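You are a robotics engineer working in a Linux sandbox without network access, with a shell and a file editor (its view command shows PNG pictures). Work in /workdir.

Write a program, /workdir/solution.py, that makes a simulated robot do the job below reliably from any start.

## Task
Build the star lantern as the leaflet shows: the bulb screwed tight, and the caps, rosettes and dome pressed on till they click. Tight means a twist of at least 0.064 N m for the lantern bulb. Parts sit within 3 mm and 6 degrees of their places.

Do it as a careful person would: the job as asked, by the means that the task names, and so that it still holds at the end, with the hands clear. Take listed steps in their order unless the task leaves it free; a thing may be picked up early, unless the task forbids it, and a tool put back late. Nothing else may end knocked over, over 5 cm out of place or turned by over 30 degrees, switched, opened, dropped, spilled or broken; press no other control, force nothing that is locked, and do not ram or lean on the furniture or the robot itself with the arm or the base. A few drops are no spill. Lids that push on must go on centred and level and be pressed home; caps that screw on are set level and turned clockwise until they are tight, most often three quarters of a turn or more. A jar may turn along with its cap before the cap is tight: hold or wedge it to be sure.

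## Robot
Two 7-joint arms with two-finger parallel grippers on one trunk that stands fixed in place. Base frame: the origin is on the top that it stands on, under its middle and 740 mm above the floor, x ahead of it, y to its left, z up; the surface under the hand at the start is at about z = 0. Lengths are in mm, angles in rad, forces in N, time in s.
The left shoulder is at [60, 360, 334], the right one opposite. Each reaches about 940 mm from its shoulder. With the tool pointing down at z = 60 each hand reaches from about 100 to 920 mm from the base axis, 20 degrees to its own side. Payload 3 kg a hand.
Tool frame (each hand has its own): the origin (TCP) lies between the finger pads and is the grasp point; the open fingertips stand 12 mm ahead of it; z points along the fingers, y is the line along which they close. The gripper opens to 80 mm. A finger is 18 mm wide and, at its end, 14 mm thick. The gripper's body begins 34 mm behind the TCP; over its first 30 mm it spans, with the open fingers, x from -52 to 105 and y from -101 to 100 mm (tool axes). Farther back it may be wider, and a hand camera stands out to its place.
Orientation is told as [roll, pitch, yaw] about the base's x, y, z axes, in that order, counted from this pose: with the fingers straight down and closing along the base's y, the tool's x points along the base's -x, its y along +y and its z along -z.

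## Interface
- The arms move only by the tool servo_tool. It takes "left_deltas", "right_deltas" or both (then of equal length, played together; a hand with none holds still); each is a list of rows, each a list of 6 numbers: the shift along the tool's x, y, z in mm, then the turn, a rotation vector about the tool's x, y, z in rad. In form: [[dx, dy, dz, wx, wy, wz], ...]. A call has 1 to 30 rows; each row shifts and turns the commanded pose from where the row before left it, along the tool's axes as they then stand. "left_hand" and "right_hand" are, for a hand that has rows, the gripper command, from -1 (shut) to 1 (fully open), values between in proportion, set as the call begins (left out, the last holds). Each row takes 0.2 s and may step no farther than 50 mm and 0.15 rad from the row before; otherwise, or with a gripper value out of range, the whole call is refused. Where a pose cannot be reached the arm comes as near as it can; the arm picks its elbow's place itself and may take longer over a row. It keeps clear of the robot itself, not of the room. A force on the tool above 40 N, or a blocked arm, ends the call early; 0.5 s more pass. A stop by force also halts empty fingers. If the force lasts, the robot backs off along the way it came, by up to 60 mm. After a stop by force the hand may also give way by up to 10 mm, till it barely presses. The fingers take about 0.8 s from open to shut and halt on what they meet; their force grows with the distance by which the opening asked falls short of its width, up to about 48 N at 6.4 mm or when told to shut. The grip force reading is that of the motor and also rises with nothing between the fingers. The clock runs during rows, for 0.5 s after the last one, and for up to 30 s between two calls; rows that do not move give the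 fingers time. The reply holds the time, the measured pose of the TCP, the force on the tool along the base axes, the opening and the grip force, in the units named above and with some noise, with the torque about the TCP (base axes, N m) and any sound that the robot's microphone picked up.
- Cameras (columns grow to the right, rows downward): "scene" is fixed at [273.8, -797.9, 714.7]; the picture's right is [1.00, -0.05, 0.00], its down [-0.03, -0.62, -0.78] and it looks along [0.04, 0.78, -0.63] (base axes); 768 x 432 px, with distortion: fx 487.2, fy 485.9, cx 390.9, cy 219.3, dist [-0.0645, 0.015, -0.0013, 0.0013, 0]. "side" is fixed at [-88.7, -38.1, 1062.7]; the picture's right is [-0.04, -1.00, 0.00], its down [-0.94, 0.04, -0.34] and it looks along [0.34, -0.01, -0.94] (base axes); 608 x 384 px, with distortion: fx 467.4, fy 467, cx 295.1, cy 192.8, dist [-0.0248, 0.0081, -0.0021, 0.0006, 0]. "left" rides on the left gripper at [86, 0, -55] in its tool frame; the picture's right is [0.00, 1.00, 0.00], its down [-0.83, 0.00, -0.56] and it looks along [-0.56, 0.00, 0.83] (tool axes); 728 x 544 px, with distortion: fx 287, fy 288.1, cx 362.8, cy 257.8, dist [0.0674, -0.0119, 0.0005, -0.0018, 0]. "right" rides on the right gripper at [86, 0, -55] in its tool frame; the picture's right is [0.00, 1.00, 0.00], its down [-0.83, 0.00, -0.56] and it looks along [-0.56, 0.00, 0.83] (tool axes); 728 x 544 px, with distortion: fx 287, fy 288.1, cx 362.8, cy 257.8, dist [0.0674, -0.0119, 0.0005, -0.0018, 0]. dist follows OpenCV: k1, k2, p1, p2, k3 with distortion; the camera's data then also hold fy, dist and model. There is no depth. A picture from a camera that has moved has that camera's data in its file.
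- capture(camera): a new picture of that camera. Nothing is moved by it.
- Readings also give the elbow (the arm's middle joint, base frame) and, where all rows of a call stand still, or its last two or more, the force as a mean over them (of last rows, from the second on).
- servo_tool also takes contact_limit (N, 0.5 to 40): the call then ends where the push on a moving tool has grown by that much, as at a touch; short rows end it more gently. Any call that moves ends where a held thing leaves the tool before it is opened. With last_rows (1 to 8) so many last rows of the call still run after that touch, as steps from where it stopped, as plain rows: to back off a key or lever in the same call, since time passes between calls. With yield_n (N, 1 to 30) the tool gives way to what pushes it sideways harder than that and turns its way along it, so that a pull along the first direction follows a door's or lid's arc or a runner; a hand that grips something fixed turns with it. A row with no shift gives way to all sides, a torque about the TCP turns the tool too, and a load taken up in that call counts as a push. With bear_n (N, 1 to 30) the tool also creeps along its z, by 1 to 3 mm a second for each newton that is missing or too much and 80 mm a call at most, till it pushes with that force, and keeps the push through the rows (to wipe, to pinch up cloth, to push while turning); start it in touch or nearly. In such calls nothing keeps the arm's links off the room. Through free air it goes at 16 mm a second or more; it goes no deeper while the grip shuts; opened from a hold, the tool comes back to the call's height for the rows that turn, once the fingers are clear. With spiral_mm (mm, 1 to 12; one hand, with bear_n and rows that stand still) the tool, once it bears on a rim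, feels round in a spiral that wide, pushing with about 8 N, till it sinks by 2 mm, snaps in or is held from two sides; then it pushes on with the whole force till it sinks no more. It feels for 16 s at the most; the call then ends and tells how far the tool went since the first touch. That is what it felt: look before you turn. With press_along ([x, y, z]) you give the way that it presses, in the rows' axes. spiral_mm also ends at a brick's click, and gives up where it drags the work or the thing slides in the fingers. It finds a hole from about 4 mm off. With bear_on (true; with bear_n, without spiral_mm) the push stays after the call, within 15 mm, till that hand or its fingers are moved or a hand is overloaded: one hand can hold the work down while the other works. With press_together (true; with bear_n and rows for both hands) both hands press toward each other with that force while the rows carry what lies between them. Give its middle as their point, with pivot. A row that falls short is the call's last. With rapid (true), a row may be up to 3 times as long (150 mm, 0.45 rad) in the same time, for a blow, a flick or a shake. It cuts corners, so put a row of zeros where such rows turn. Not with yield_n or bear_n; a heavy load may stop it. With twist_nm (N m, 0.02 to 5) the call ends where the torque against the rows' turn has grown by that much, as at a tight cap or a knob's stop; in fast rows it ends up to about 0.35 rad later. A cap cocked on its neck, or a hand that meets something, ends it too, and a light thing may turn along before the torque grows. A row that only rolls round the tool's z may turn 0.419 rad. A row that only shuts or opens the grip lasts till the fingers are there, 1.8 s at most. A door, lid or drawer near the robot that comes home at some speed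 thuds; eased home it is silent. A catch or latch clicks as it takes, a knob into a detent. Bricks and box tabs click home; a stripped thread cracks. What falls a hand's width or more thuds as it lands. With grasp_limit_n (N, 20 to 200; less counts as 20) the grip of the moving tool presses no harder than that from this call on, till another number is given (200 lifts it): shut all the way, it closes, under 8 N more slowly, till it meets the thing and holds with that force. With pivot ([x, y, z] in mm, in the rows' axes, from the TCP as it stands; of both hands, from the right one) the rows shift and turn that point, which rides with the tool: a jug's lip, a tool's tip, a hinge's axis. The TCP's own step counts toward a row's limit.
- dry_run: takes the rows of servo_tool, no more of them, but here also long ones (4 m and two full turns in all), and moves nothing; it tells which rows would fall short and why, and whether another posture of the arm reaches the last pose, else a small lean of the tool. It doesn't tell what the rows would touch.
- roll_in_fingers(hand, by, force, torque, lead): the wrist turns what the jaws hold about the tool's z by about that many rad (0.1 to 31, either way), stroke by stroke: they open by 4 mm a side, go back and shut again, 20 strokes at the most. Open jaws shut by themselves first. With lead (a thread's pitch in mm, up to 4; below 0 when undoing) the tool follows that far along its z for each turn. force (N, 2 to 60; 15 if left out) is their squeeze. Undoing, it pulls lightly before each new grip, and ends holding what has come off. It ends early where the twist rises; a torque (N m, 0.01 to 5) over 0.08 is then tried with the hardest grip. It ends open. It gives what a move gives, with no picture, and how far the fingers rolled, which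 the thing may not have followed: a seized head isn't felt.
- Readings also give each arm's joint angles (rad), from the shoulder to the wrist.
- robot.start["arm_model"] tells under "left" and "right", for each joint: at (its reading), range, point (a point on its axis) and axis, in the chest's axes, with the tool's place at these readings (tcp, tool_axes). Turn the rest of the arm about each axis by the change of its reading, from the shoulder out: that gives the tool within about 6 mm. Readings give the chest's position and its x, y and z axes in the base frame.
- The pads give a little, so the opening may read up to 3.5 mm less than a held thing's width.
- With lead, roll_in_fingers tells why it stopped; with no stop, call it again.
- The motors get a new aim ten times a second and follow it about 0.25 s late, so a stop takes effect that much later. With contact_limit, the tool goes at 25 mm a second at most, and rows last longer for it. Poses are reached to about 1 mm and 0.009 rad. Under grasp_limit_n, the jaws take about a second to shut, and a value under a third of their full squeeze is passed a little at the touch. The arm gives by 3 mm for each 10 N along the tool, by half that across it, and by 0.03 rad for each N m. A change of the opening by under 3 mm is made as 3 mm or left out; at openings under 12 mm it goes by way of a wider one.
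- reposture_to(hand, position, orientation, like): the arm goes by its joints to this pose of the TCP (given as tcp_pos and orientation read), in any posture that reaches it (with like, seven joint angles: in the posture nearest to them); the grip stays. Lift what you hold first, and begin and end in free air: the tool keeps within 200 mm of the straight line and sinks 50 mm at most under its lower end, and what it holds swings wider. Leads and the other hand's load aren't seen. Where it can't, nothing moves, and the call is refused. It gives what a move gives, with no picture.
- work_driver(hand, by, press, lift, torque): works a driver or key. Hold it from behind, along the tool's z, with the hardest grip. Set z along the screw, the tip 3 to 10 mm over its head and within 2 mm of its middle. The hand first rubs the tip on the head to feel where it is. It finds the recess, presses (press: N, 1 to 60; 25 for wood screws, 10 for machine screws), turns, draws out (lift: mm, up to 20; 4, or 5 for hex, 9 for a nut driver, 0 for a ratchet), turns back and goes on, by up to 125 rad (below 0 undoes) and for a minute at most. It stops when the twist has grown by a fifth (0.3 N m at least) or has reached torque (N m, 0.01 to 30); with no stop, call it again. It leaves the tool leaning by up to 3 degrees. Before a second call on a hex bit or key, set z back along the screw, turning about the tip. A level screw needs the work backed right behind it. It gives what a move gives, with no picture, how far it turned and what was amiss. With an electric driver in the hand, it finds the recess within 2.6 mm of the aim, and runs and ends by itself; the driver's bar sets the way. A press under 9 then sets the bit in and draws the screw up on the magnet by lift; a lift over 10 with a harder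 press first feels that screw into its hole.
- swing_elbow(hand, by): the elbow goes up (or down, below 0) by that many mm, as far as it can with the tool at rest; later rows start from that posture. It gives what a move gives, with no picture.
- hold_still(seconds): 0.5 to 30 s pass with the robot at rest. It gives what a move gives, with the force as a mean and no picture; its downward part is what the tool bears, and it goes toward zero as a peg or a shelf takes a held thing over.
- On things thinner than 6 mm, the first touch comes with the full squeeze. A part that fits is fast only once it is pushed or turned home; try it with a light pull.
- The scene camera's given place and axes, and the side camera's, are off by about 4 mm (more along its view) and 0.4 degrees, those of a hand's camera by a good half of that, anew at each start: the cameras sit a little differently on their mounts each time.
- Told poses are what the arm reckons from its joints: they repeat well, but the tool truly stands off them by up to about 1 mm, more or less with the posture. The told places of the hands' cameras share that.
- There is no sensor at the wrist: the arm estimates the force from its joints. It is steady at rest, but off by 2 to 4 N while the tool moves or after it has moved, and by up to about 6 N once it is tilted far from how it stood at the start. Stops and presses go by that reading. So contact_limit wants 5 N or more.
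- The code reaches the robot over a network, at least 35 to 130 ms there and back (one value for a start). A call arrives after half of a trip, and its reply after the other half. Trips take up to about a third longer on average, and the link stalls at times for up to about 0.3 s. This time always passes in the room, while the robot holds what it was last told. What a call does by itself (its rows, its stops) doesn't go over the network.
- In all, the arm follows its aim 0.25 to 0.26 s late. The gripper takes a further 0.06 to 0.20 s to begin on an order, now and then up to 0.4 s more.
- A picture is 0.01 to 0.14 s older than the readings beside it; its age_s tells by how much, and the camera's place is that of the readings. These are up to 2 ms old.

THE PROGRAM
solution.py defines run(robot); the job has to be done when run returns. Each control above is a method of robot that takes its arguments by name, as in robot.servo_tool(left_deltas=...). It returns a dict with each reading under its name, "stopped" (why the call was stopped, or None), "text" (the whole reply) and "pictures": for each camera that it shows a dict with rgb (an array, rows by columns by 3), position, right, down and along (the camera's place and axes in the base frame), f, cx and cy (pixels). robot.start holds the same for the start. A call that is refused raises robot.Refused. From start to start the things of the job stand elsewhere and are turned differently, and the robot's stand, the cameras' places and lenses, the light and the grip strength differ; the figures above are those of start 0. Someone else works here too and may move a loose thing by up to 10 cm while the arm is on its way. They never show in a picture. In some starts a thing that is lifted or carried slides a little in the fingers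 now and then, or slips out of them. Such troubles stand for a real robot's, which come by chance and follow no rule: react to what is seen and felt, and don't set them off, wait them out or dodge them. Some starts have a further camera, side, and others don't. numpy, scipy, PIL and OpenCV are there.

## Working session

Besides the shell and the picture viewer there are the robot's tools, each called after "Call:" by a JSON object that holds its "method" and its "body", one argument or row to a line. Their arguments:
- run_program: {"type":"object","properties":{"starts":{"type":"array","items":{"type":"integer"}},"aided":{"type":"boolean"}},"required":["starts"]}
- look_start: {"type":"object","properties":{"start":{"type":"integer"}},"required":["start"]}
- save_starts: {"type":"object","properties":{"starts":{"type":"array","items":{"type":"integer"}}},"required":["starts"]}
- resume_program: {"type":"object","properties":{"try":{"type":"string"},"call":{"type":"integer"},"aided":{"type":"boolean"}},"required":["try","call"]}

Start 0 reads:
time: 0.0
left_tcp_pos: [590.1, 119.2, 279.7]
left_orientation: [0.0, 0.0, 0.0]
left_ft_force: [0.4, 0.4, 0.0]
left_ft_torque: [-0.03, 0.04, -0.01]
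left_gripper_width: 80.0
left_finger_force: 0.0
left_joint angles: [0.365, 0.155, 0.065, 2.012, -0.012, 0.974, 0.435]
left_elbow: [179.0, 309.0, 633.9]
right_tcp_pos: [470.7, -450.6, 310.8]
right_orientation: [0.0, 0.0, 0.002]
right_ft_force: [0.0, 0.1, 0.0]
right_ft_torque: [0.0, 0.0, 0.01]
right_gripper_width: 80.0
right_finger_force: 0.0
right_joint angles: [-0.215, -0.36, -0.002, 2.51, -0.002, 0.993, -0.216]
right_elbow: [27.1, -353.0, 659.0]
chest position: [-0.0, -0.1, 334.0]
chest axes: [[1.0, 0.0004, 0.0], [-0.0004, 1.0, 0.0], [0.0, 0.0, 1.0]]
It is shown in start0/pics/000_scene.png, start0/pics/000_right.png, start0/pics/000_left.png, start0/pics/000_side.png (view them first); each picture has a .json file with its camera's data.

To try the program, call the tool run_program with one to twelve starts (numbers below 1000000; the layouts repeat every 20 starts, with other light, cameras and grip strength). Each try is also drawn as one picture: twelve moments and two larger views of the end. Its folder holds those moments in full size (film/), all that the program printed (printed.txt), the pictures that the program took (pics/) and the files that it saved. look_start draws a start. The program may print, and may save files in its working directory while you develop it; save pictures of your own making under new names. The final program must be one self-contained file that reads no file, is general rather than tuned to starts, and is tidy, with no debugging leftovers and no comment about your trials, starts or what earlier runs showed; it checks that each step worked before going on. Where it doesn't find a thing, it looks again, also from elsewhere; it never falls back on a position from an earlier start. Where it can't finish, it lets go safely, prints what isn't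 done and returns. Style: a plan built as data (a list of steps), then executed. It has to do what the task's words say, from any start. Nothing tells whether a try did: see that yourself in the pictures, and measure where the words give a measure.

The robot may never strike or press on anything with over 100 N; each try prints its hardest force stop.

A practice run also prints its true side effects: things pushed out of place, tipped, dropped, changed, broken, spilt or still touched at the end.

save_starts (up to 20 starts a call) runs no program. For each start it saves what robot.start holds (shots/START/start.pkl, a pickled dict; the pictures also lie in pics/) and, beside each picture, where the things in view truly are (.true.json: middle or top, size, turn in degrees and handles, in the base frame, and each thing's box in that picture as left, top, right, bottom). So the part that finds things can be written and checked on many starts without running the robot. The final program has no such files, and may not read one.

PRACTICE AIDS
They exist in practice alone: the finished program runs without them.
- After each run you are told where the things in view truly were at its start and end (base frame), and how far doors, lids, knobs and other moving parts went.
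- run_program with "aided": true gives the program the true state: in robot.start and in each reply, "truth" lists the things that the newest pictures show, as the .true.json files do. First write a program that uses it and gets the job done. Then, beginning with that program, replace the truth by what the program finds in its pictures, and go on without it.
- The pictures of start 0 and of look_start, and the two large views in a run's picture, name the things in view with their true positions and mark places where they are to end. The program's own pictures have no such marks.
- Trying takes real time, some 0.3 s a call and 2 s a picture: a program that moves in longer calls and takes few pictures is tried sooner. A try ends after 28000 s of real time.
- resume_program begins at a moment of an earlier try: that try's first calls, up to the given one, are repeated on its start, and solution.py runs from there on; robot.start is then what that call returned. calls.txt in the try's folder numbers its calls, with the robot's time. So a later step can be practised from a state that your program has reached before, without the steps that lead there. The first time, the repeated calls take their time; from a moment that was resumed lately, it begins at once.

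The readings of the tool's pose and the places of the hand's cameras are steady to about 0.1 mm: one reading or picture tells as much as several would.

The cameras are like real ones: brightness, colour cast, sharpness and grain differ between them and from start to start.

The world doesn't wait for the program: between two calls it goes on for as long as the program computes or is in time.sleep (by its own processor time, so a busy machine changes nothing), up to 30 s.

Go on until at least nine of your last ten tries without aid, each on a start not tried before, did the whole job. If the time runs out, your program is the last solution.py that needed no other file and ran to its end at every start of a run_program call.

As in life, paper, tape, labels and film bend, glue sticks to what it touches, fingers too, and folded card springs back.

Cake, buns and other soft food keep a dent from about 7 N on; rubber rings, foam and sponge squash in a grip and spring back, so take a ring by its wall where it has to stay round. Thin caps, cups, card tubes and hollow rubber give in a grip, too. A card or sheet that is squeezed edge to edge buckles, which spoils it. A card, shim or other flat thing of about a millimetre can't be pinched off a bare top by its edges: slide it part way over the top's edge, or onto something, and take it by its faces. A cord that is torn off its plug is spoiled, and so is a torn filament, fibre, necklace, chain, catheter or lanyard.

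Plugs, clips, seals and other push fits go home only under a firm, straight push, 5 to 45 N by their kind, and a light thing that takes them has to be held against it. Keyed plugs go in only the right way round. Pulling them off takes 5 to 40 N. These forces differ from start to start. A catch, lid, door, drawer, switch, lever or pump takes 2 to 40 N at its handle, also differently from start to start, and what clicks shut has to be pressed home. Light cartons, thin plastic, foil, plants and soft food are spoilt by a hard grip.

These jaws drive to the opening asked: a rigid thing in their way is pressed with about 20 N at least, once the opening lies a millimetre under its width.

```bash
cd /workdir; ls -laR . | head -50; cat start0/pics/*.json; nproc; free -g; python3 -V; pip list 2>/dev/null
```

```text
.:
total 16
drwxr-xr-x  4 agent agent 4096 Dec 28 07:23 .
drwxr-xr-x 22 root  root  4096 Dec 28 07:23 ..
drwxr-xr-x  2 agent agent 4096 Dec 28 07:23 pics
drwxr-xr-x  3 agent agent 4096 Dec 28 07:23 start0

./pics:
total 8
drwxr-xr-x 2 agent agent 4096 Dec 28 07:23 .
drwxr-xr-x 4 agent agent 4096 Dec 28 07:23 ..

./start0:
total 12
drwxr-xr-x 3 agent agent 4096 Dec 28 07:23 .
drwxr-xr-x 4 agent agent 4096 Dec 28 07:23 ..
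drwxr-xr-x 2 agent agent 4096 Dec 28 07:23 pics

./start0/pics:
total 1816
drwxr-xr-x 2 agent agent   4096 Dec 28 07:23 .
drwxr-xr-x 3 agent agent   4096 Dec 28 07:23 ..
-rw-r--r-- 1 agent agent    269 Jan  1  1970 000_left.json
-rw-r--r-- 1 agent agent 561527 Jan  1  1970 000_left.png
-rw-r--r-- 1 agent agent    270 Jan  1  1970 000_right.json
-rw-r--r-- 1 agent agent 456434 Jan  1  1970 000_right.png
-rw-r--r-- 1 agent agent    273 Jan  1  1970 000_scene.json
-rw-r--r-- 1 agent agent 462457 Jan  1  1970 000_scene.png
-rw-r--r-- 1 agent agent    273 Jan  1  1970 000_side.json
-rw-r--r-- 1 agent agent 348035 Jan  1  1970 000_side.png
{"position": [504.9, 118.9, 334.0], "right": [0.0005, 1.0, 0.0006], "down": [0.8265, -0.0007, 0.563], "along": [0.563, 0.0002, -0.8265], "f": 287.0, "cx": 362.8, "cy": 257.8, "fy": 288.1, "dist": [0.0674, -0.0119, 0.0005, -0.0018, 0], "model": "radial", "age_s": 0.029}{"position": [385.0, -451.2, 364.3], "right": [0.0003, 1.0, 0.001], "down": [0.8271, -0.0008, 0.5621], "along": [0.562, 0.0007, -0.8271], "f": 287.0, "cx": 362.8, "cy": 257.8, "fy": 288.1, "dist": [0.0674, -0.0119, 0.0005, -0.0018, 0], "model": "radial", "age_s": 0.031}{"position": [273.8, -797.9, 714.7], "right": [0.9988, -0.0496, 0.0], "down": [-0.031, -0.6245, -0.7804], "along": [0.0387, 0.7795, -0.6253], "f": 487.2, "cx": 390.9, "cy": 219.3, "fy": 485.9, "dist": [-0.0645, 0.015, -0.0013, 0.0013, 0], "model": "radial", "age_s": 0.059}{"position": [-88.7, -38.1, 1062.7], "right": [-0.0385, -0.9993, 0.0], "down": [-0.9408, 0.0363, -0.337], "along": [0.3367, -0.013, -0.9415], "f": 467.4, "cx": 295.1, "cy": 192.8, "fy": 467.0, "dist": [-0.0248, 0.0081, -0.0021, 0.0006, 0], "model": "radial", "age_s": 0.11}2
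               total        used        free      shared  buff/cache   available
Mem:               3           0           3           0           0           3
Swap:              0           0           0
Python 3.13.15
```

View /workdir/start0/pics/000_scene.png

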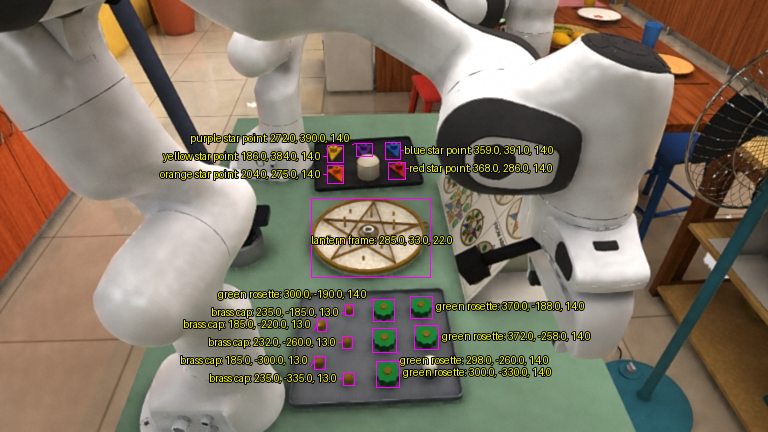

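View /workdir/start0/pics/000_right.png

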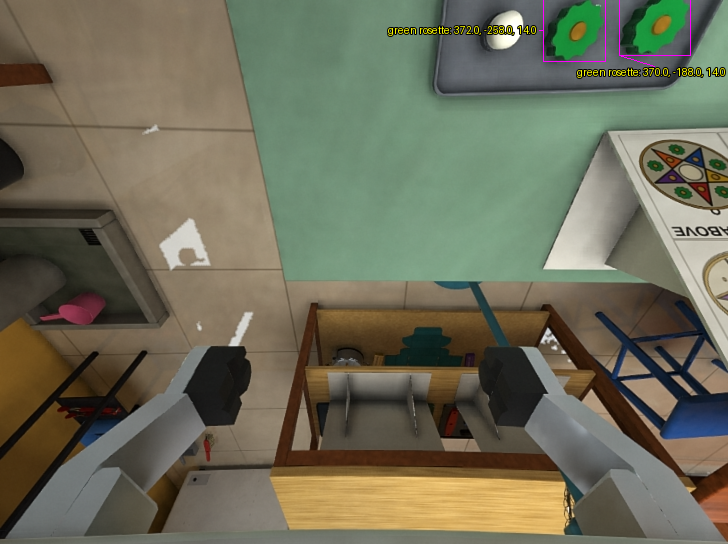

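View /workdir/start0/pics/000_left.png

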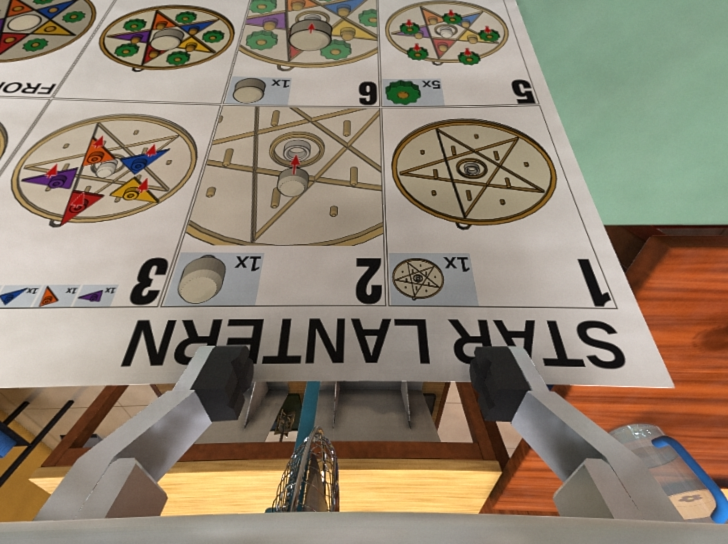

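View /workdir/start0/pics/000_side.png

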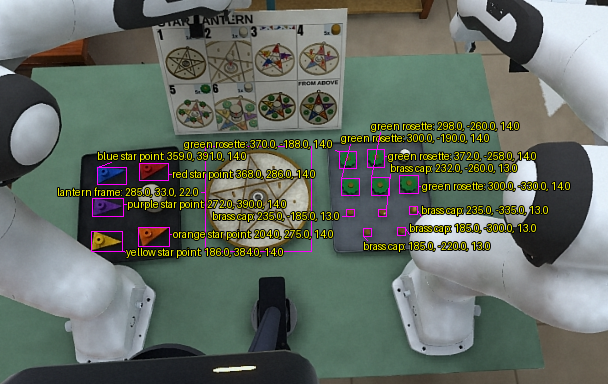

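Call:
{"method": "save_starts", "body": {
  "starts": [0,1,2,3,4,5,6,7,8,9,10,11,12,13,14,15,16,17,18,19]
}}

```text
shots/0: start.pkl, pics/000_scene.true.json, pics/000_right.true.json, pics/000_left.true.json, pics/000_side.true.json
shots/1: start.pkl, pics/000_scene.true.json, pics/000_right.true.json, pics/000_left.true.json, pics/000_side.true.json
shots/2: start.pkl, pics/000_scene.true.json, pics/000_right.true.json, pics/000_left.true.json, pics/000_side.true.json
shots/3: start.pkl, pics/000_scene.true.json, pics/000_right.true.json, pics/000_left.true.json, pics/000_side.true.json
shots/4: start.pkl, pics/000_scene.true.json, pics/000_right.true.json, pics/000_left.true.json, pics/000_side.true.json
shots/5: start.pkl, pics/000_scene.true.json, pics/000_right.true.json, pics/000_left.true.json, pics/000_side.true.json
shots/6: start.pkl, pics/000_scene.true.json, pics/000_right.true.json, pics/000_left.true.json, pics/000_side.true.json
shots/7: start.pkl, pics/000_scene.true.json, pics/000_right.true.json, pics/000_left.true.json, pics/000_side.true.json
shots/8: start.pkl, pics/000_scene.true.json, pics/000_right.true.json, pics/000_left.true.json, pics/000_side.true.json
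shots/9: start.pkl, pics/000_scene.true.json, pics/000_right.true.json, pics/000_left.true.json, pics/000_side.true.json
shots/10: start.pkl, pics/000_scene.true.json, pics/000_right.true.json, pics/000_left.true.json, pics/000_side.true.json
shots/11: start.pkl, pics/000_scene.true.json, pics/000_right.true.json, pics/000_left.true.json, pics/000_side.true.json
shots/12: start.pkl, pics/000_scene.true.json, pics/000_right.true.json, pics/000_left.true.json, pics/000_side.true.json
shots/13: start.pkl, pics/000_scene.true.json, pics/000_right.true.json, pics/000_left.true.json, pics/000_side.true.json
shots/14: start.pkl, pics/000_scene.true.json, pics/000_right.true.json, pics/000_left.true.json, pics/000_side.true.json
shots/15: start.pkl, pics/000_scene.true.json, pics/000_right.true.json, pics/000_left.true.json, pics/000_side.true.json
shots/16: start.pkl, pics/000_scene.true.json, pics/000_right.true.json, pics/000_left.true.json, pics/000_side.true.json
shots/17: start.pkl, pics/000_scene.true.json, pics/000_right.true.json, pics/000_left.true.json, pics/000_side.true.json
shots/18: start.pkl, pics/000_scene.true.json, pics/000_right.true.json, pics/000_left.true.json, pics/000_side.true.json
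shots/19: start.pkl, pics/000_scene.true.json, pics/000_right.true.json, pics/000_left.true.json, pics/000_side.true.json
```

```bash
cd /workdir; ls -la shots/0 shots/0/pics; for c in scene side left right; do echo $c; cat shots/0/pics/000_$c.true.json; echo; done; python3 -c "
import pickle
s=pickle.load(open('shots/0/start.pkl','rb'))
for k,v in s.items():
    if k=='pictures':
        for c,p in v.items(): print(c,{a:(b.shape if a=='rgb' else b) for a,b in p.items()})
    else: print(k,v)
import numpy,scipy,cv2,PIL
print(numpy.__version__,scipy.__version__,cv2.__version__,PIL.__version__)
"; python3 -c "import matplotlib" ; python3 -c "import skimage"; which gcc g++
```

```text
shots/0:
total 3996
drwxr-xr-x  3 agent agent    4096 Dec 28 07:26 .
drwxr-xr-x 22 agent agent    4096 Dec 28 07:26 ..
drwxr-xr-x  2 agent agent    4096 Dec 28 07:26 pics
-rw-r--r--  1 agent agent 4077420 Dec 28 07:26 start.pkl

shots/0/pics:
total 1872
drwxr-xr-x 2 agent agent   4096 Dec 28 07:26 .
drwxr-xr-x 3 agent agent   4096 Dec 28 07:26 ..
-rw-r--r-- 1 agent agent    269 Jan  1  1970 000_left.json
-rw-r--r-- 1 agent agent 584044 Jan  1  1970 000_left.png
-rw-r--r-- 1 agent agent   2257 Jan  1  1970 000_left.true.json
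-rw-r--r-- 1 agent agent    270 Jan  1  1970 000_right.json
-rw-r--r-- 1 agent agent 483496 Jan  1  1970 000_right.png
-rw-r--r-- 1 agent agent   2311 Jan  1  1970 000_right.true.json
-rw-r--r-- 1 agent agent    273 Jan  1  1970 000_scene.json
-rw-r--r-- 1 agent agent 457095 Jan  1  1970 000_scene.png
-rw-r--r-- 1 agent agent   2721 Jan  1  1970 000_scene.true.json
-rw-r--r-- 1 agent agent    273 Jan  1  1970 000_side.json
-rw-r--r-- 1 agent agent 341064 Jan  1  1970 000_side.png
-rw-r--r-- 1 agent agent   2718 Jan  1  1970 000_side.true.json
scene
{"time_s": 0.0, "things": [{"name": "lantern frame", "centre": [285.0, 33.0, 22.0], "size": [252.0, 269.0, 43.0], "yaw": -80.0, "tilt": 0, "foot_top_z": [0.0, 43.0], "box": [311, 198, 430, 277]}, {"name": "red star point", "centre": [368.0, 286.0, 14.0], "size": [68.0, 46.0, 20.0], "yaw": -76.0, "tilt": 0, "foot_top_z": [4.0, 24.0], "box": [388, 162, 405, 179]}, {"name": "yellow star point", "centre": [186.0, 384.0, 14.0], "size": [68.0, 46.0, 20.0], "yaw": -94.0, "tilt": 0, "foot_top_z": [4.0, 24.0], "box": [327, 145, 343, 162]}, {"name": "blue star point", "centre": [359.0, 391.0, 14.0], "size": [68.0, 46.0, 20.0], "yaw": -81.0, "tilt": 0, "foot_top_z": [4.0, 24.0], "box": [385, 142, 400, 159]}, {"name": "orange star point", "centre": [204.0, 275.0, 14.0], "size": [68.0, 46.0, 20.0], "yaw": -72.0, "tilt": 0, "foot_top_z": [4.0, 24.0], "box": [327, 165, 343, 183]}, {"name": "purple star point", "centre": [272.0, 390.0, 14.0], "size": [68.0, 46.0, 20.0], "yaw": -91.0, "tilt": 0, "foot_top_z": [4.0, 24.0], "box": [356, 143, 372, 156]}, {"name": "brass cap", "centre": [235.0, -185.0, 13.0], "size": [16.0, 16.0, 17.0], "yaw": -90.0, "tilt": 0, "foot_top_z": [4.0, 21.0], "box": [345, 304, 353, 315]}, {"name": "brass cap", "centre":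 [185.0, -220.0, 13.0], "size": [16.0, 16.0, 17.0], "yaw": -90.0, "tilt": 0, "foot_top_z": [4.0, 21.0], "box": [317, 319, 326, 331]}, {"name": "brass cap", "centre": [232.0, -260.0, 13.0], "size": [16.0, 16.0, 17.0], "yaw": -90.0, "tilt": 0, "foot_top_z": [4.0, 21.0], "box": [342, 336, 352, 348]}, {"name": "brass cap", "centre": [185.0, -300.0, 13.0], "size": [16.0, 16.0, 17.0], "yaw": -90.0, "tilt": 0, "foot_top_z": [4.0, 21.0], "box": [314, 356, 325, 369]}, {"name": "brass cap", "centre": [235.0, -335.0, 13.0], "size": [16.0, 16.0, 17.0], "yaw": -90.0, "tilt": 0, "foot_top_z": [4.0, 21.0], "box": [343, 372, 354, 385]}, {"name": "green rosette", "centre": [370.0, -188.0, 14.0], "size": [41.0, 41.0, 20.0], "yaw": -90.0, "tilt": 0, "foot_top_z": [4.0, 24.0], "box": [410, 296, 432, 318]}, {"name": "green rosette", "centre": [372.0, -258.0, 14.0], "size": [41.0, 41.0, 20.0], "yaw": -73.0, "tilt": 0, "foot_top_z": [4.0, 24.0], "box": [414, 325, 438, 349]}, {"name": "green rosette", "centre": [300.0, -190.0, 14.0], "size": [41.0, 41.0, 20.0], "yaw": -56.0, "tilt": 0, "foot_top_z": [4.0, 24.0], "box": [373, 299, 394, 321]}, {"name": "green rosette", "centre": [298.0, -260.0, 14.0], "size": [41.0, 41.0, 20.0], "yaw": -39.0, "tilt": 0, "foot_top_z": [4.0, 24.0], "box": [372, 328, 396, 352]}, {"name": "green rosette", "centre": [300.0, -330.0, 14.0], "size": [41.0, 41.0, 20.0], "yaw": -22.0, "tilt": 0, "foot_top_z": [4.0, 24.0], "box": [376, 361, 399, 387]}]}
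side
{"time_s": 0.0, "things": [{"name": "lantern frame", "centre": [285.0, 33.0, 22.0], "size": [252.0, 269.0, 43.0], "yaw": -80.0, "tilt": 0, "foot_top_z": [0.0, 43.0], "box": [205, 146, 311, 251]}, {"name": "red star point", "centre": [368.0, 286.0, 14.0], "size": [68.0, 46.0, 20.0], "yaw": -76.0, "tilt": 0, "foot_top_z": [4.0, 24.0], "box": [139, 163, 168, 180]}, {"name": "yellow star point", "centre": [186.0, 384.0, 14.0], "size": [68.0, 46.0, 20.0], "yaw": -94.0, "tilt": 0, "foot_top_z": [4.0, 24.0], "box": [91, 231, 122, 251]}, {"name": "blue star point", "centre": [359.0, 391.0, 14.0], "size": [68.0, 46.0, 20.0], "yaw": -81.0, "tilt": 0, "foot_top_z": [4.0, 24.0], "box": [97, 167, 126, 184]}, {"name": "orange star point", "centre": [204.0, 275.0, 14.0], "size": [68.0, 46.0, 20.0], "yaw": -72.0, "tilt": 0, "foot_top_z": [4.0, 24.0], "box": [138, 227, 169, 246]}, {"name": "purple star point", "centre": [272.0, 390.0, 14.0], "size": [68.0, 46.0, 20.0], "yaw": -91.0, "tilt": 0, "foot_top_z": [4.0, 24.0], "box": [92, 198, 123, 216]}, {"name": "brass cap", "centre": [235.0, -185.0, 13.0], "size": [16.0, 16.0, 17.0], "yaw": -90.0, "tilt": 0, "foot_top_z": [4.0, 21.0], "box": [346, 209, 354, 216]}, {"name": "brass cap", "centre": [185.0, -220.0, 13.0], "size": [16.0, 16.0, 17.0], "yaw": -90.0, "tilt": 0, "foot_top_z": [4.0, 21.0], "box": [363, 228, 371, 236]}, {"name": "brass cap", "centre": [232.0, -260.0, 13.0], "size": [16.0, 16.0, 17.0], "yaw": -90.0, "tilt": 0, "foot_top_z": [4.0, 21.0], "box": [378, 209, 386, 216]}, {"name": "brass cap", "centre": [185.0, -300.0, 13.0], "size": [16.0, 16.0, 17.0], "yaw": -90.0, "tilt": 0, "foot_top_z": [4.0, 21.0], "box": [397, 227, 405, 235]}, {"name": "brass cap", "centre": [235.0, -335.0, 13.0], "size": [16.0, 16.0, 17.0], "yaw":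 -90.0, "tilt": 0, "foot_top_z": [4.0, 21.0], "box": [409, 206, 417, 214]}, {"name": "green rosette", "centre": [370.0, -188.0, 14.0], "size": [41.0, 41.0, 20.0], "yaw": -90.0, "tilt": 0, "foot_top_z": [4.0, 24.0], "box": [339, 151, 356, 168]}, {"name": "green rosette", "centre": [372.0, -258.0, 14.0], "size": [41.0, 41.0, 20.0], "yaw": -73.0, "tilt": 0, "foot_top_z": [4.0, 24.0], "box": [367, 149, 384, 167]}, {"name": "green rosette", "centre": [300.0, -190.0, 14.0], "size": [41.0, 41.0, 20.0], "yaw": -56.0, "tilt": 0, "foot_top_z": [4.0, 24.0], "box": [341, 178, 359, 195]}, {"name": "green rosette", "centre": [298.0, -260.0, 14.0], "size": [41.0, 41.0, 20.0], "yaw": -39.0, "tilt": 0, "foot_top_z": [4.0, 24.0], "box": [371, 177, 389, 195]}, {"name": "green rosette", "centre": [300.0, -330.0, 14.0], "size": [41.0, 41.0, 20.0], "yaw": -22.0, "tilt": 0, "foot_top_z": [4.0, 24.0], "box": [399, 175, 418, 193]}]}
left
{"time_s": 0.0, "things": [{"name": "lantern frame", "centre": [285.0, 33.0, 22.0], "size": [252.0, 269.0, 43.0], "yaw": -80.0, "tilt": 0, "foot_top_z": [0.0, 43.0]}, {"name": "red star point", "centre": [368.0, 286.0, 14.0], "size": [68.0, 46.0, 20.0], "yaw": -76.0, "tilt": 0, "foot_top_z": [4.0, 24.0]}, {"name": "yellow star point", "centre": [186.0, 384.0, 14.0], "size": [68.0, 46.0, 20.0], "yaw": -94.0, "tilt": 0, "foot_top_z": [4.0, 24.0]}, {"name": "blue star point", "centre": [359.0, 391.0, 14.0], "size": [68.0, 46.0, 20.0], "yaw": -81.0, "tilt": 0, "foot_top_z": [4.0, 24.0]}, {"name": "orange star point", "centre": [204.0, 275.0, 14.0], "size": [68.0, 46.0, 20.0], "yaw": -72.0, "tilt": 0, "foot_top_z": [4.0, 24.0]}, {"name": "purple star point", "centre": [272.0, 390.0, 14.0], "size": [68.0, 46.0, 20.0], "yaw": -91.0, "tilt": 0, "foot_top_z": [4.0, 24.0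]}, {"name": "brass cap", "centre": [235.0, -185.0, 13.0], "size": [16.0, 16.0, 17.0], "yaw": -90.0, "tilt": 0, "foot_top_z": [4.0, 21.0]}, {"name": "brass cap", "centre": [185.0, -220.0, 13.0], "size": [16.0, 16.0, 17.0], "yaw": -90.0, "tilt": 0, "foot_top_z": [4.0, 21.0]}, {"name": "brass cap", "centre": [232.0, -260.0, 13.0], "size": [16.0, 16.0, 17.0], "yaw": -90.0, "tilt": 0, "foot_top_z": [4.0, 21.0]}, {"name": "brass cap", "centre": [185.0, -300.0, 13.0], "size": [16.0, 16.0, 17.0], "yaw": -90.0, "tilt": 0, "foot_top_z": [4.0, 21.0]}, {"name": "brass cap", "centre": [235.0, -335.0, 13.0], "size": [16.0, 16.0, 17.0], "yaw": -90.0, "tilt": 0, "foot_top_z": [4.0, 21.0]}, {"name": "green rosette", "centre": [370.0, -188.0, 14.0], "size": [41.0, 41.0, 20.0], "yaw": -90.0, "tilt": 0, "foot_top_z": [4.0, 24.0]}, {"name": "green rosette", "centre": [372.0, -258.0, 14.0], "size": [41.0, 41.0, 20.0], "yaw": -73.0, "tilt": 0, "foot_top_z": [4.0, 24.0]}, {"name": "green rosette", "centre": [300.0, -190.0, 14.0], "size": [41.0, 41.0, 20.0], "yaw": -56.0, "tilt": 0, "foot_top_z": [4.0, 24.0]}, {"name": "green rosette", "centre": [298.0, -260.0, 14.0], "size": [41.0, 41.0, 20.0], "yaw": -39.0, "tilt": 0, "foot_top_z": [4.0, 24.0]}, {"name": "green rosette", "centre": [300.0, -330.0, 14.0], "size": [41.0, 41.0, 20.0], "yaw": -22.0, "tilt": 0, "foot_top_z": [4.0, 24.0]}]}
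right
{"time_s": 0.0, "things": [{"name": "lantern frame", "centre": [285.0, 33.0, 22.0], "size": [252.0, 269.0, 43.0], "yaw": -80.0, "tilt": 0, "foot_top_z": [0.0, 43.0]}, {"name": "red star point", "centre": [368.0, 286.0, 14.0], "size": [68.0, 46.0, 20.0], "yaw": -76.0, "tilt": 0, "foot_top_z": [4.0, 24.0]}, {"name": "yellow star point", "centre": [186.0, 384.0, 14.0], "size": [68.0, 46.0, 20.0], "yaw": -94.0, "tilt": 0, "foot_top_z": [4.0, 24.0]}, {"name": "blue star point", "centre": [359.0, 391.0, 14.0], "size": [68.0, 46.0, 20.0], "yaw": -81.0, "tilt": 0, "foot_top_z": [4.0, 24.0]}, {"name": "orange star point", "centre": [204.0, 275.0, 14.0], "size": [68.0, 46.0, 20.0], "yaw": -72.0, "tilt": 0, "foot_top_z": [4.0, 24.0]}, {"name": "purple star point", "centre": [272.0, 390.0, 14.0], "size": [68.0, 46.0, 20.0], "yaw": -91.0, "tilt": 0, "foot_top_z": [4.0, 24.0]}, {"name": "brass cap", "centre": [235.0, -185.0, 13.0], "size": [16.0, 16.0, 17.0], "yaw": -90.0, "tilt": 0, "foot_top_z": [4.0, 21.0]}, {"name": "brass cap", "centre": [185.0, -220.0, 13.0], "size": [16.0, 16.0, 17.0], "yaw": -90.0, "tilt": 0, "foot_top_z": [4.0, 21.0]}, {"name": "brass cap", "centre": [232.0, -260.0, 13.0], "size": [16.0, 16.0, 17.0], "yaw": -90.0, "tilt": 0, "foot_top_z": [4.0, 21.0]}, {"name": "brass cap", "centre": [185.0, -300.0, 13.0], "size": [16.0, 16.0, 17.0], "yaw": -90.0, "tilt": 0, "foot_top_z": [4.0, 21.0]}, {"name": "brass cap", "centre": [235.0, -335.0, 13.0], "size": [16.0, 16.0, 17.0], "yaw": -90.0, "tilt": 0, "foot_top_z": [4.0, 21.0]}, {"name": "green rosette", "centre": [370.0, -188.0, 14.0], "size": [41.0, 41.0, 20.0], "yaw": -90.0, "tilt": 0, "foot_top_z": [4.0, 24.0], "box": [619, -6, 690, 55]}, {"name": "green rosette", "centre": [372.0, -258.0, 14.0], "size": [41.0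, 41.0, 20.0], "yaw": -73.0, "tilt": 0, "foot_top_z": [4.0, 24.0], "box": [543, -1, 605, 61]}, {"name": "green rosette", "centre": [300.0, -190.0, 14.0], "size": [41.0, 41.0, 20.0], "yaw": -56.0, "tilt": 0, "foot_top_z": [4.0, 24.0]}, {"name": "green rosette", "centre": [298.0, -260.0, 14.0], "size": [41.0, 41.0, 20.0], "yaw": -39.0, "tilt": 0, "foot_top_z": [4.0, 24.0]}, {"name": "green rosette", "centre": [300.0, -330.0, 14.0], "size": [41.0, 41.0, 20.0], "yaw": -22.0, "tilt": 0, "foot_top_z": [4.0, 24.0]}]}
stopped None
text time: 0.0
left_tcp_pos: [590.1, 119.2, 279.7]
left_orientation: [0.0, 0.0, 0.0]
left_ft_force: [0.4, 0.4, 0.0]
left_ft_torque: [-0.03, 0.04, -0.01]
left_gripper_width: 80.0
left_finger_force: 0.0
left_joint angles: [0.365, 0.155, 0.065, 2.012, -0.012, 0.974, 0.435]
left_elbow: [179.0, 309.0, 633.9]
right_tcp_pos: [470.7, -450.6, 310.8]
right_orientation: [0.0, 0.0, 0.002]
right_ft_force: [0.0, 0.1, 0.0]
right_ft_torque: [0.0, 0.0, 0.01]
right_gripper_width: 80.0
right_finger_force: 0.0
right_joint angles: [-0.215, -0.36, -0.002, 2.51, -0.002, 0.993, -0.216]
right_elbow: [27.1, -353.0, 659.0]
chest position: [-0.0, -0.1, 334.0]
chest axes: [[1.0, 0.0004, 0.0], [-0.0004, 1.0, 0.0], [0.0, 0.0, 1.0]]
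time 0.0
left_tcp_pos [590.1, 119.2, 279.7]
left_orientation [0.0, 0.0, 0.0]
left_ft_force [0.4, 0.4, 0.0]
left_ft_torque [-0.03, 0.04, -0.01]
left_gripper_width 80.0
left_finger_force 0.0
left_joint angles [0.365, 0.155, 0.065, 2.012, -0.012, 0.974, 0.435]
left_elbow [179.0, 309.0, 633.9]
right_tcp_pos [470.7, -450.6, 310.8]
right_orientation [0.0, 0.0, 0.002]
right_ft_force [0.0, 0.1, 0.0]
right_ft_torque [0.0, 0.0, 0.01]
right_gripper_width 80.0
right_finger_force 0.0
right_joint angles [-0.215, -0.36, -0.002, 2.51, -0.002, 0.993, -0.216]
right_elbow [27.1, -353.0, 659.0]
chest position [-0.0, -0.1, 334.0]
chest axes [[1.0, 0.0004, 0.0], [-0.0004, 1.0, 0.0], [0.0, 0.0, 1.0]]
scene {'position': array([ 273.8, -797.9,  714.7]), 'right': array([ 0.9988, -0.0496,  0.    ]), 'down': array([-0.031 , -0.6245, -0.7804]), 'along': array([ 0.0387,  0.7795, -0.6253]), 'f': 487.2, 'cx': 390.9, 'cy': 219.3, 'fy': 485.9, 'dist': array([-0.0645,  0.015 , -0.0013,  0.0013,  0.    ]), 'model': 'radial', 'age_s': 0.059, 'rgb': (432, 768, 3)}
right {'position': array([ 385. , -451.2,  364.3]), 'right': array([3.e-04, 1.e+00, 1.e-03]), 'down': array([ 8.271e-01, -8.000e-04,  5.621e-01]), 'along': array([ 5.620e-01,  7.000e-04, -8.271e-01]), 'f': 287.0, 'cx': 362.8, 'cy': 257.8, 'fy': 288.1, 'dist': array([ 0.0674, -0.0119,  0.0005, -0.0018,  0.    ]), 'model': 'radial', 'age_s': 0.031, 'rgb': (544, 728, 3)}
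left {'position': array([504.9, 118.9, 334. ]), 'right': array([5.e-04, 1.e+00, 6.e-04]), 'down': array([ 8.265e-01, -7.000e-04,  5.630e-01]), 'along': array([ 5.630e-01,  2.000e-04, -8.265e-01]), 'f': 287.0, 'cx': 362.8, 'cy': 257.8, 'fy': 288.1, 'dist': array([ 0.0674, -0.0119,  0.0005, -0.0018,  0.    ]), 'model': 'radial', 'age_s': 0.029, 'rgb': (544, 728, 3)}
side {'position': array([ -88.7,  -38.1, 1062.7]), 'right': array([-0.0385, -0.9993,  0.    ]), 'down': array([-0.9408,  0.0363, -0.337 ]), 'along': array([ 0.3367, -0.013 , -0.9415]), 'f': 467.4, 'cx': 295.1, 'cy': 192.8, 'fy': 467.0, 'dist': array([-0.0248,  0.0081, -0.0021,  0.0006,  0.    ]), 'model': 'radial', 'age_s': 0.11, 'rgb': (384, 608, 3)}
arm_model {'left': {'at': [0.36477, 0.15464, 0.06405, 2.01202, -0.01187, 0.97477, 0.43494], 'range': [[-2.86234, 2.86234], [-1.72788, 1.72788], [-2.86234, 2.86234], [0.10472, 3.03687], [-2.86234, 2.86234], [-0.57596, 3.12414], [-3.64774, 2.07694]], 'point': [[60.0, 360.0, 0.0], [60.0, 360.0, 0.0], [105.4, 342.6, 312.3], [179.6, 308.7, 299.6], [510.3, 156.2, 152.5], [510.3, 156.2, 152.5], [590.2, 119.1, 45.6]], 'axis': [[0.0, 0.0, -1.0], [0.3568, 0.9342, 0.0], [-0.1438, 0.0549, -0.9881], [0.4151, 0.9097, -0.0099], [-0.7509, 0.3487, 0.5609], [0.4211, 0.907, -0.0001], [-0.0006, 0.0004, 1.0]], 'slides': [False, False, False, False, False, False, False], 'tcp': [590.2, 119.1, -54.4], 'tool_axes': [[-1.0, -0.0002, -0.0006], [-0.0002, 1.0, -0.0004], [0.0006, -0.0004, -1.0]]}, 'right': {'at': [-0.2145, -0.35954, -0.00262, 2.50891, -0.0014, 0.99274, -0.21677], 'range': [[-2.86234, 2.86234], [-1.72788, 1.72788], [-2.86234, 2.86234], [0.10472, 3.03687], [-2.86234, 2.86234], [-0.57596, 3.12414], [-3.64774, 2.07694]], 'point': [[60.0, -360.0, 0.0], [60.0, -360.0, 0.0], [-48.6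, -336.3, 295.8], [26.8, -353.0, 324.9], [384.8, -431.8, 183.9], [384.8, -431.8, 183.9], [470.7, -450.7, 76.9]], 'axis': [[0.0, 0.0, 1.0], [0.2129, 0.9771, 0.0], [-0.3437, 0.0749, 0.9361], [0.2153, 0.9766, 0.0009], [0.8177, -0.1797, -0.5469], [0.2145, 0.9767, -0.0002], [-0.0006, -0.0001, -1.0]], 'slides': [False, False, False, False, False, False, False], 'tcp': [470.7, -450.7, -23.1], 'tool_axes': [[-1.0, -0.0005, 0.0006], [-0.0005, 1.0, -0.0001], [-0.0006, -0.0001, -1.0]]}}
2.3.5 1.16.1 4.12.0 12.3.0Traceback (most recent call last):
  File "<string>", line 1, in <module>
    import matplotlib
ModuleNotFoundError: No module named 'matplotlib'
Traceback (most recent call last):
  File "<string>", line 1, in <module>
    import skimage
ModuleNotFoundError: No module named 'skimage'
which: no gcc in (/usr/local/sbin:/usr/local/bin:/usr/sbin:/usr/bin:/sbin:/bin)
which: no g++ in (/usr/local/sbin:/usr/local/bin:/usr/sbin:/usr/bin:/sbin:/bin)
```

```bash
cd /workdir; mkdir -p tmp; cat > tmp/mont.py <<'E'
import cv2,numpy as np,glob,json,pickle
for cam,(cols) in (('scene',2),('side',3),('left',3),('right',3)):
    ims=[]
    for s in range(20):
        im=cv2.imread(f'shots/{s}/pics/000_{cam}.png')
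        if im is None: print(s,'no',cam); continue
        cv2.putText(im,str(s),(5,30),0,1,(0,0,255),2)
        ims.append(im)
    print(cam,[i.shape[:2] for i in ims])
    h,w=ims[0].shape[:2]
    ims=[cv2.resize(i,(w,h)) for i in ims]
    n=cols*(3 if cam in('scene','side') else 2)
    for k in range(0,len(ims),n):
        sub=ims[k:k+n]; sub+= [np.zeros_like(ims[0])]*(n-len(sub))
        cv2.imwrite(f'tmp/m_{cam}_{k//n}.png',np.vstack([np.hstack(sub[r:r+cols]) for r in range(0,n,cols)]))
for s in range(20):
    t=json.load(open(f'shots/{s}/pics/000_scene.true.json'))['things']
    st=pickle.load(open(f'shots/{s}/start.pkl','rb'))
    print(s,st['left_tcp_pos'],st['right_tcp_pos'],st['chest position'],st['pictures']['scene']['position'])
    print('   ',' | '.join(f"{x['name'][:6]} {x['centre'][0]:.0f},{x['centre'][1]:.0f},{x['centre'][2]:.0f} {x['yaw']:.0f}" for x in t[:7]+t[11:12]), set((x['name'][-5:],tuple(x['size'])) for x in t))
E
python3 tmp/mont.py
```

```text
scene [(432, 768), (432, 768), (432, 768), (432, 768), (432, 768), (432, 768), (432, 768), (432, 768), (432, 768), (432, 768), (432, 768), (432, 768), (432, 768), (432, 768), (432, 768), (432, 768), (432, 768), (432, 768), (432, 768), (432, 768)]
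side [(384, 608), (384, 608), (384, 608), (384, 608), (384, 608), (384, 608), (384, 608), (384, 608), (384, 608), (384, 608), (384, 608), (384, 608), (384, 608), (384, 608), (384, 608), (384, 608), (384, 608), (384, 608), (384, 608), (384, 608)]
left [(544, 728), (544, 728), (544, 728), (544, 728), (544, 728), (544, 728), (544, 728), (544, 728), (544, 728), (544, 728), (544, 728), (544, 728), (544, 728), (544, 728), (544, 728), (544, 728), (544, 728), (544, 728), (544, 728), (544, 728)]
right [(544, 728), (544, 728), (544, 728), (544, 728), (544, 728), (544, 728), (544, 728), (544, 728), (544, 728), (544, 728), (544, 728), (544, 728), (544, 728), (544, 728), (544, 728), (544, 728), (544, 728), (544, 728), (544, 728), (544, 728)]
0 [590.1, 119.2, 279.7] [470.7, -450.6, 310.8] [-0.0, -0.1, 334.0] [ 273.8 -797.9  714.7]
    lanter 285,33,22 -80 | red st 368,286,14 -76 | yellow 186,384,14 -94 | blue s 359,391,14 -81 | orange 204,275,14 -72 | purple 272,390,14 -91 | brass  235,-185,13 -90 | green  370,-188,14 -90 {('point', (68.0, 46.0, 20.0)), ('sette', (41.0, 41.0, 20.0)), ('frame', (252.0, 269.0, 43.0)), ('s cap', (16.0, 16.0, 17.0))}
1 [555.3, 0.1, 285.4] [425.3, -501.8, 279.6] [0.1, -0.0, 333.8] [ 823.9 -776.   397. ]
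    lanter 331,-36,22 -89 | red st 403,227,14 -91 | yellow 253,369,14 -109 | blue s 422,330,14 -96 | orange 242,260,14 -87 | purple 337,352,14 -106 | brass  277,-254,13 -85 | green  411,-245,14 -85 {('point', (68.0, 46.0, 20.0)), ('sette', (41.0, 41.0, 20.0)), ('frame', (252.0, 269.0, 43.0)), ('s cap', (16.0, 16.0, 17.0))}
2 [567.7, 105.7, 271.4] [537.2, -400.1, 272.1] [0.0, 0.1, 334.0] [  71.4  -55.6 1110.6]
    lanter 341,32,22 -99 | red st 389,271,14 -82 | yellow 219,388,14 -100 | blue s 392,376,14 -87 | orange 225,278,14 -78 | purple 305,385,14 -97 | brass  253,-185,13 -86 | green  388,-180,14 -86 {('point', (68.0, 46.0, 20.0)), ('sette', (41.0, 41.0, 20.0)), ('frame', (252.0, 269.0, 43.0)), ('s cap', (16.0, 16.0, 17.0))}
3 [485.7, 3.8, 273.1] [489.3, -460.7, 275.1] [0.0, -0.1, 333.9] [ -52.3  -44.1 1098.3]
    lanter 311,-2,22 -95 | red st 382,236,14 -89 | yellow 226,371,14 -107 | blue s 397,340,14 -94 | orange 220,261,14 -85 | purple 311,358,14 -104 | brass  241,-252,13 -74 | green  371,-219,14 -74 {('point', (68.0, 46.0, 20.0)), ('sette', (41.0, 41.0, 20.0)), ('frame', (252.0, 269.0, 43.0)), ('s cap', (16.0, 16.0, 17.0))}
4 [484.6, -24.5, 328.2] [492.7, -459.9, 324.6] [0.1, -0.1, 333.9] [-108.5   60.6 1083.6]
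    lanter 293,-8,22 -175 | red st 404,254,14 -84 | yellow 238,376,14 -102 | blue s 411,359,14 -89 | orange 241,266,14 -80 | purple 324,370,14 -99 | brass  285,-235,13 -90 | green  420,-238,14 -90 {('point', (68.0, 46.0, 20.0)), ('sette', (41.0, 41.0, 20.0)), ('frame', (252.0, 269.0, 43.0)), ('s cap', (16.0, 16.0, 17.0))}
5 [546.2, 7.6, 333.0] [461.0, -360.0, 301.1] [0.2, 0.1, 334.0] [  32.9 -636.1  749.1]
    lanter 310,-4,22 -89 | red st 384,241,14 -93 | yellow 239,388,14 -111 | blue s 407,344,14 -98 | orange 224,278,14 -89 | purple 322,368,14 -108 | brass  256,-208,13 -89 | green  391,-209,14 -89 {('point', (68.0, 46.0, 20.0)), ('sette', (41.0, 41.0, 20.0)), ('frame', (252.0, 269.0, 43.0)), ('s cap', (16.0, 16.0, 17.0))}
6 [484.9, -12.0, 346.3] [423.5, -427.1, 319.5] [0.0, -0.1, 333.9] [ -35.9 -647.6  799.2]
    lanter 307,-35,22 -85 | red st 395,244,14 -86 | yellow 232,371,14 -104 | blue s 404,349,14 -91 | orange 231,261,14 -82 | purple 317,362,14 -101 | brass  275,-239,13 -90 | green  410,-241,14 -90 {('point', (68.0, 46.0, 20.0)), ('sette', (41.0, 41.0, 20.0)), ('frame', (252.0, 269.0, 43.0)), ('s cap', (16.0, 16.0, 17.0))}
7 [645.3, -17.7, 291.0] [478.9, -458.0, 345.2] [-0.1, -0.1, 334.1] [   5.7 -885.   384.8]
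    lanter 316,-27,22 -92 | red st 412,254,14 -78 | yellow 233,357,14 -96 | blue s 407,358,14 -83 | orange 248,248,14 -74 | purple 319,360,14 -93 | brass  274,-224,13 -92 | green  409,-232,14 -92 {('point', (68.0, 46.0, 20.0)), ('sette', (41.0, 41.0, 20.0)), ('frame', (252.0, 269.0, 43.0)), ('s cap', (16.0, 16.0, 17.0))}
8 [525.3, 353.1, 246.8] [554.9, -137.2, 241.8] [0.1, 0.1, 334.0] [ 263.5 -628.8  617.2]
    lanter 278,141,22 -97 | red st 383,377,14 -81 | yellow 211,490,14 -99 | blue s 384,482,14 -86 | orange 219,380,14 -77 | purple 297,488,14 -96 | brass  202,-89,13 -83 | green  337,-76,14 -83 {('point', (68.0, 46.0, 20.0)), ('sette', (41.0, 41.0, 20.0)), ('frame', (252.0, 269.0, 43.0)), ('s cap', (16.0, 16.0, 17.0))}
9 [672.9, 44.0, 343.1] [460.0, -403.0, 327.4] [-0.0, 0.0, 334.0] [  97.1 -863.9  351.8]
    lanter 305,-17,22 -82 | red st 414,223,14 -88 | yellow 257,356,14 -106 | blue s 428,327,14 -93 | orange 252,246,14 -84 | purple 342,344,14 -103 | brass  271,-231,13 -92 | green  406,-240,14 -92 {('point', (68.0, 46.0, 20.0)), ('sette', (41.0, 41.0, 20.0)), ('frame', (252.0, 269.0, 43.0)), ('s cap', (16.0, 16.0, 17.0))}
10 [540.7, 16.7, 312.3] [429.3, -508.2, 315.8] [-0.1, 0.1, 334.0] [ 656.1 -863.   490.6]
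    lanter 321,-27,22 -83 | red st 384,205,14 -98 | yellow 252,363,14 -116 | blue s 415,305,14 -103 | orange 228,255,14 -94 | purple 334,336,14 -113 | brass  272,-240,13 -89 | green  407,-240,14 -89 {('point', (68.0, 46.0, 20.0)), ('sette', (41.0, 41.0, 20.0)), ('frame', (252.0, 269.0, 43.0)), ('s cap', (16.0, 16.0, 17.0))}
11 [554.2, 40.2, 299.9] [443.3, -525.1, 323.8] [-0.2, 0.1, 333.9] [ 868.9 -559.6  744.1]
    lanter 335,-20,22 -90 | red st 391,248,14 -77 | yellow 210,348,14 -95 | blue s 384,352,14 -82 | orange 227,239,14 -73 | purple 296,352,14 -92 | brass  240,-254,13 -80 | green  374,-233,14 -80 {('point', (68.0, 46.0, 20.0)), ('sette', (41.0, 41.0, 20.0)), ('frame', (252.0, 269.0, 43.0)), ('s cap', (16.0, 16.0, 17.0))}
12 [624.0, -37.4, 246.4] [470.9, -495.9, 345.9] [0.1, 0.1, 334.0] [ 116.4 -835.3  682.2]
    lanter 326,-13,22 -99 | red st 414,252,14 -78 | yellow 236,356,14 -96 | blue s 409,357,14 -83 | orange 250,247,14 -74 | purple 321,359,14 -93 | brass  275,-231,13 -92 | green  410,-237,14 -92 {('point', (68.0, 46.0, 20.0)), ('sette', (41.0, 41.0, 20.0)), ('frame', (252.0, 269.0, 43.0)), ('s cap', (16.0, 16.0, 17.0))}
13 [580.2, 47.1, 293.5] [463.2, -403.3, 308.7] [-0.2, 0.0, 334.3] [ -14.3 -686.1  692.6]
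    lanter 305,-25,22 -86 | red st 412,245,14 -78 | yellow 234,349,14 -96 | blue s 408,349,14 -83 | orange 248,240,14 -74 | purple 320,352,14 -93 | brass  263,-229,13 -88 | green  398,-228,14 -88 {('point', (68.0, 46.0, 20.0)), ('sette', (41.0, 41.0, 20.0)), ('frame', (252.0, 269.0, 43.0)), ('s cap', (16.0, 16.0, 17.0))}
14 [540.4, 94.8, 334.3] [535.2, -315.6, 267.8] [-0.0, -0.0, 334.0] [ 316.6 -650.6  770.5]
    lanter 339,54,22 -90 | red st 398,313,14 -76 | yellow 216,410,14 -94 | blue s 390,417,14 -81 | orange 235,301,14 -72 | purple 302,416,14 -91 | brass  285,-135,13 -90 | green  420,-138,14 -90 {('point', (68.0, 46.0, 20.0)), ('sette', (41.0, 41.0, 20.0)), ('frame', (252.0, 269.0, 43.0)), ('s cap', (16.0, 16.0, 17.0))}
15 [567.4, -45.2, 299.5] [363.4, -400.5, 295.4] [-0.1, -0.0, 333.9] [  10.6  -54.9 1039.5]
    lanter 333,-18,22 -97 | red st 388,250,14 -79 | yellow 212,357,14 -97 | blue s 385,355,14 -84 | orange 224,247,14 -75 | purple 297,358,14 -94 | brass  257,-248,13 -85 | green  392,-238,14 -85 {('point', (68.0, 46.0, 20.0)), ('sette', (41.0, 41.0, 20.0)), ('frame', (252.0, 269.0, 43.0)), ('s cap', (16.0, 16.0, 17.0))}
16 [554.9, 74.8, 345.6] [463.5, -317.9, 273.8] [-0.1, -0.1, 334.2] [ 822.8 -582.9  487.5]
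    lanter 352,8,22 92 | red st 389,244,14 -84 | yellow 223,366,14 -102 | blue s 396,348,14 -89 | orange 226,256,14 -80 | purple 309,360,14 -99 | brass  285,-185,13 -90 | green  420,-188,14 -90 {('point', (68.0, 46.0, 20.0)), ('sette', (41.0, 41.0, 20.0)), ('frame', (252.0, 269.0, 43.0)), ('s cap', (16.0, 16.0, 17.0))}
17 [566.7, 21.6, 258.8] [467.5, -466.3, 328.0] [-0.0, 0.1, 334.0] [ -92.2    1.7 1052.2]
    lanter 303,-10,22 -98 | red st 406,224,14 -91 | yellow 255,365,14 -109 | blue s 424,327,14 -96 | orange 245,255,14 -87 | purple 339,349,14 -106 | brass  265,-226,13 -91 | green  400,-232,14 -91 {('point', (68.0, 46.0, 20.0)), ('sette', (41.0, 41.0, 20.0)), ('frame', (252.0, 269.0, 43.0)), ('s cap', (16.0, 16.0, 17.0))}
18 [574.5, 20.2, 273.5] [443.3, -421.7, 306.4] [-0.0, -0.1, 333.9] [  -1.3 -198.7 1019.3]
    lanter 331,-31,22 -92 | red st 394,203,14 -86 | yellow 232,331,14 -104 | blue s 404,308,14 -91 | orange 231,221,14 -82 | purple 317,322,14 -101 | brass  273,-232,13 -93 | green  408,-241,14 -93 {('point', (68.0, 46.0, 20.0)), ('sette', (41.0, 41.0, 20.0)), ('frame', (252.0, 269.0, 43.0)), ('s cap', (16.0, 16.0, 17.0))}
19 [641.3, 261.6, 320.9] [498.2, -180.0, 268.7] [0.2, -0.2, 334.1] [ 640.6 -658.5  385.3]
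    lanter 301,112,22 -91 | red st 379,368,14 -94 | yellow 235,516,14 -112 | blue s 402,471,14 -99 | orange 220,407,14 -90 | purple 318,496,14 -109 | brass  268,-84,13 -90 | green  403,-86,14 -90 {('point', (68.0, 46.0, 20.0)), ('sette', (41.0, 41.0, 20.0)), ('frame', (252.0, 269.0, 43.0)), ('s cap', (16.0, 16.0, 17.0))}
```

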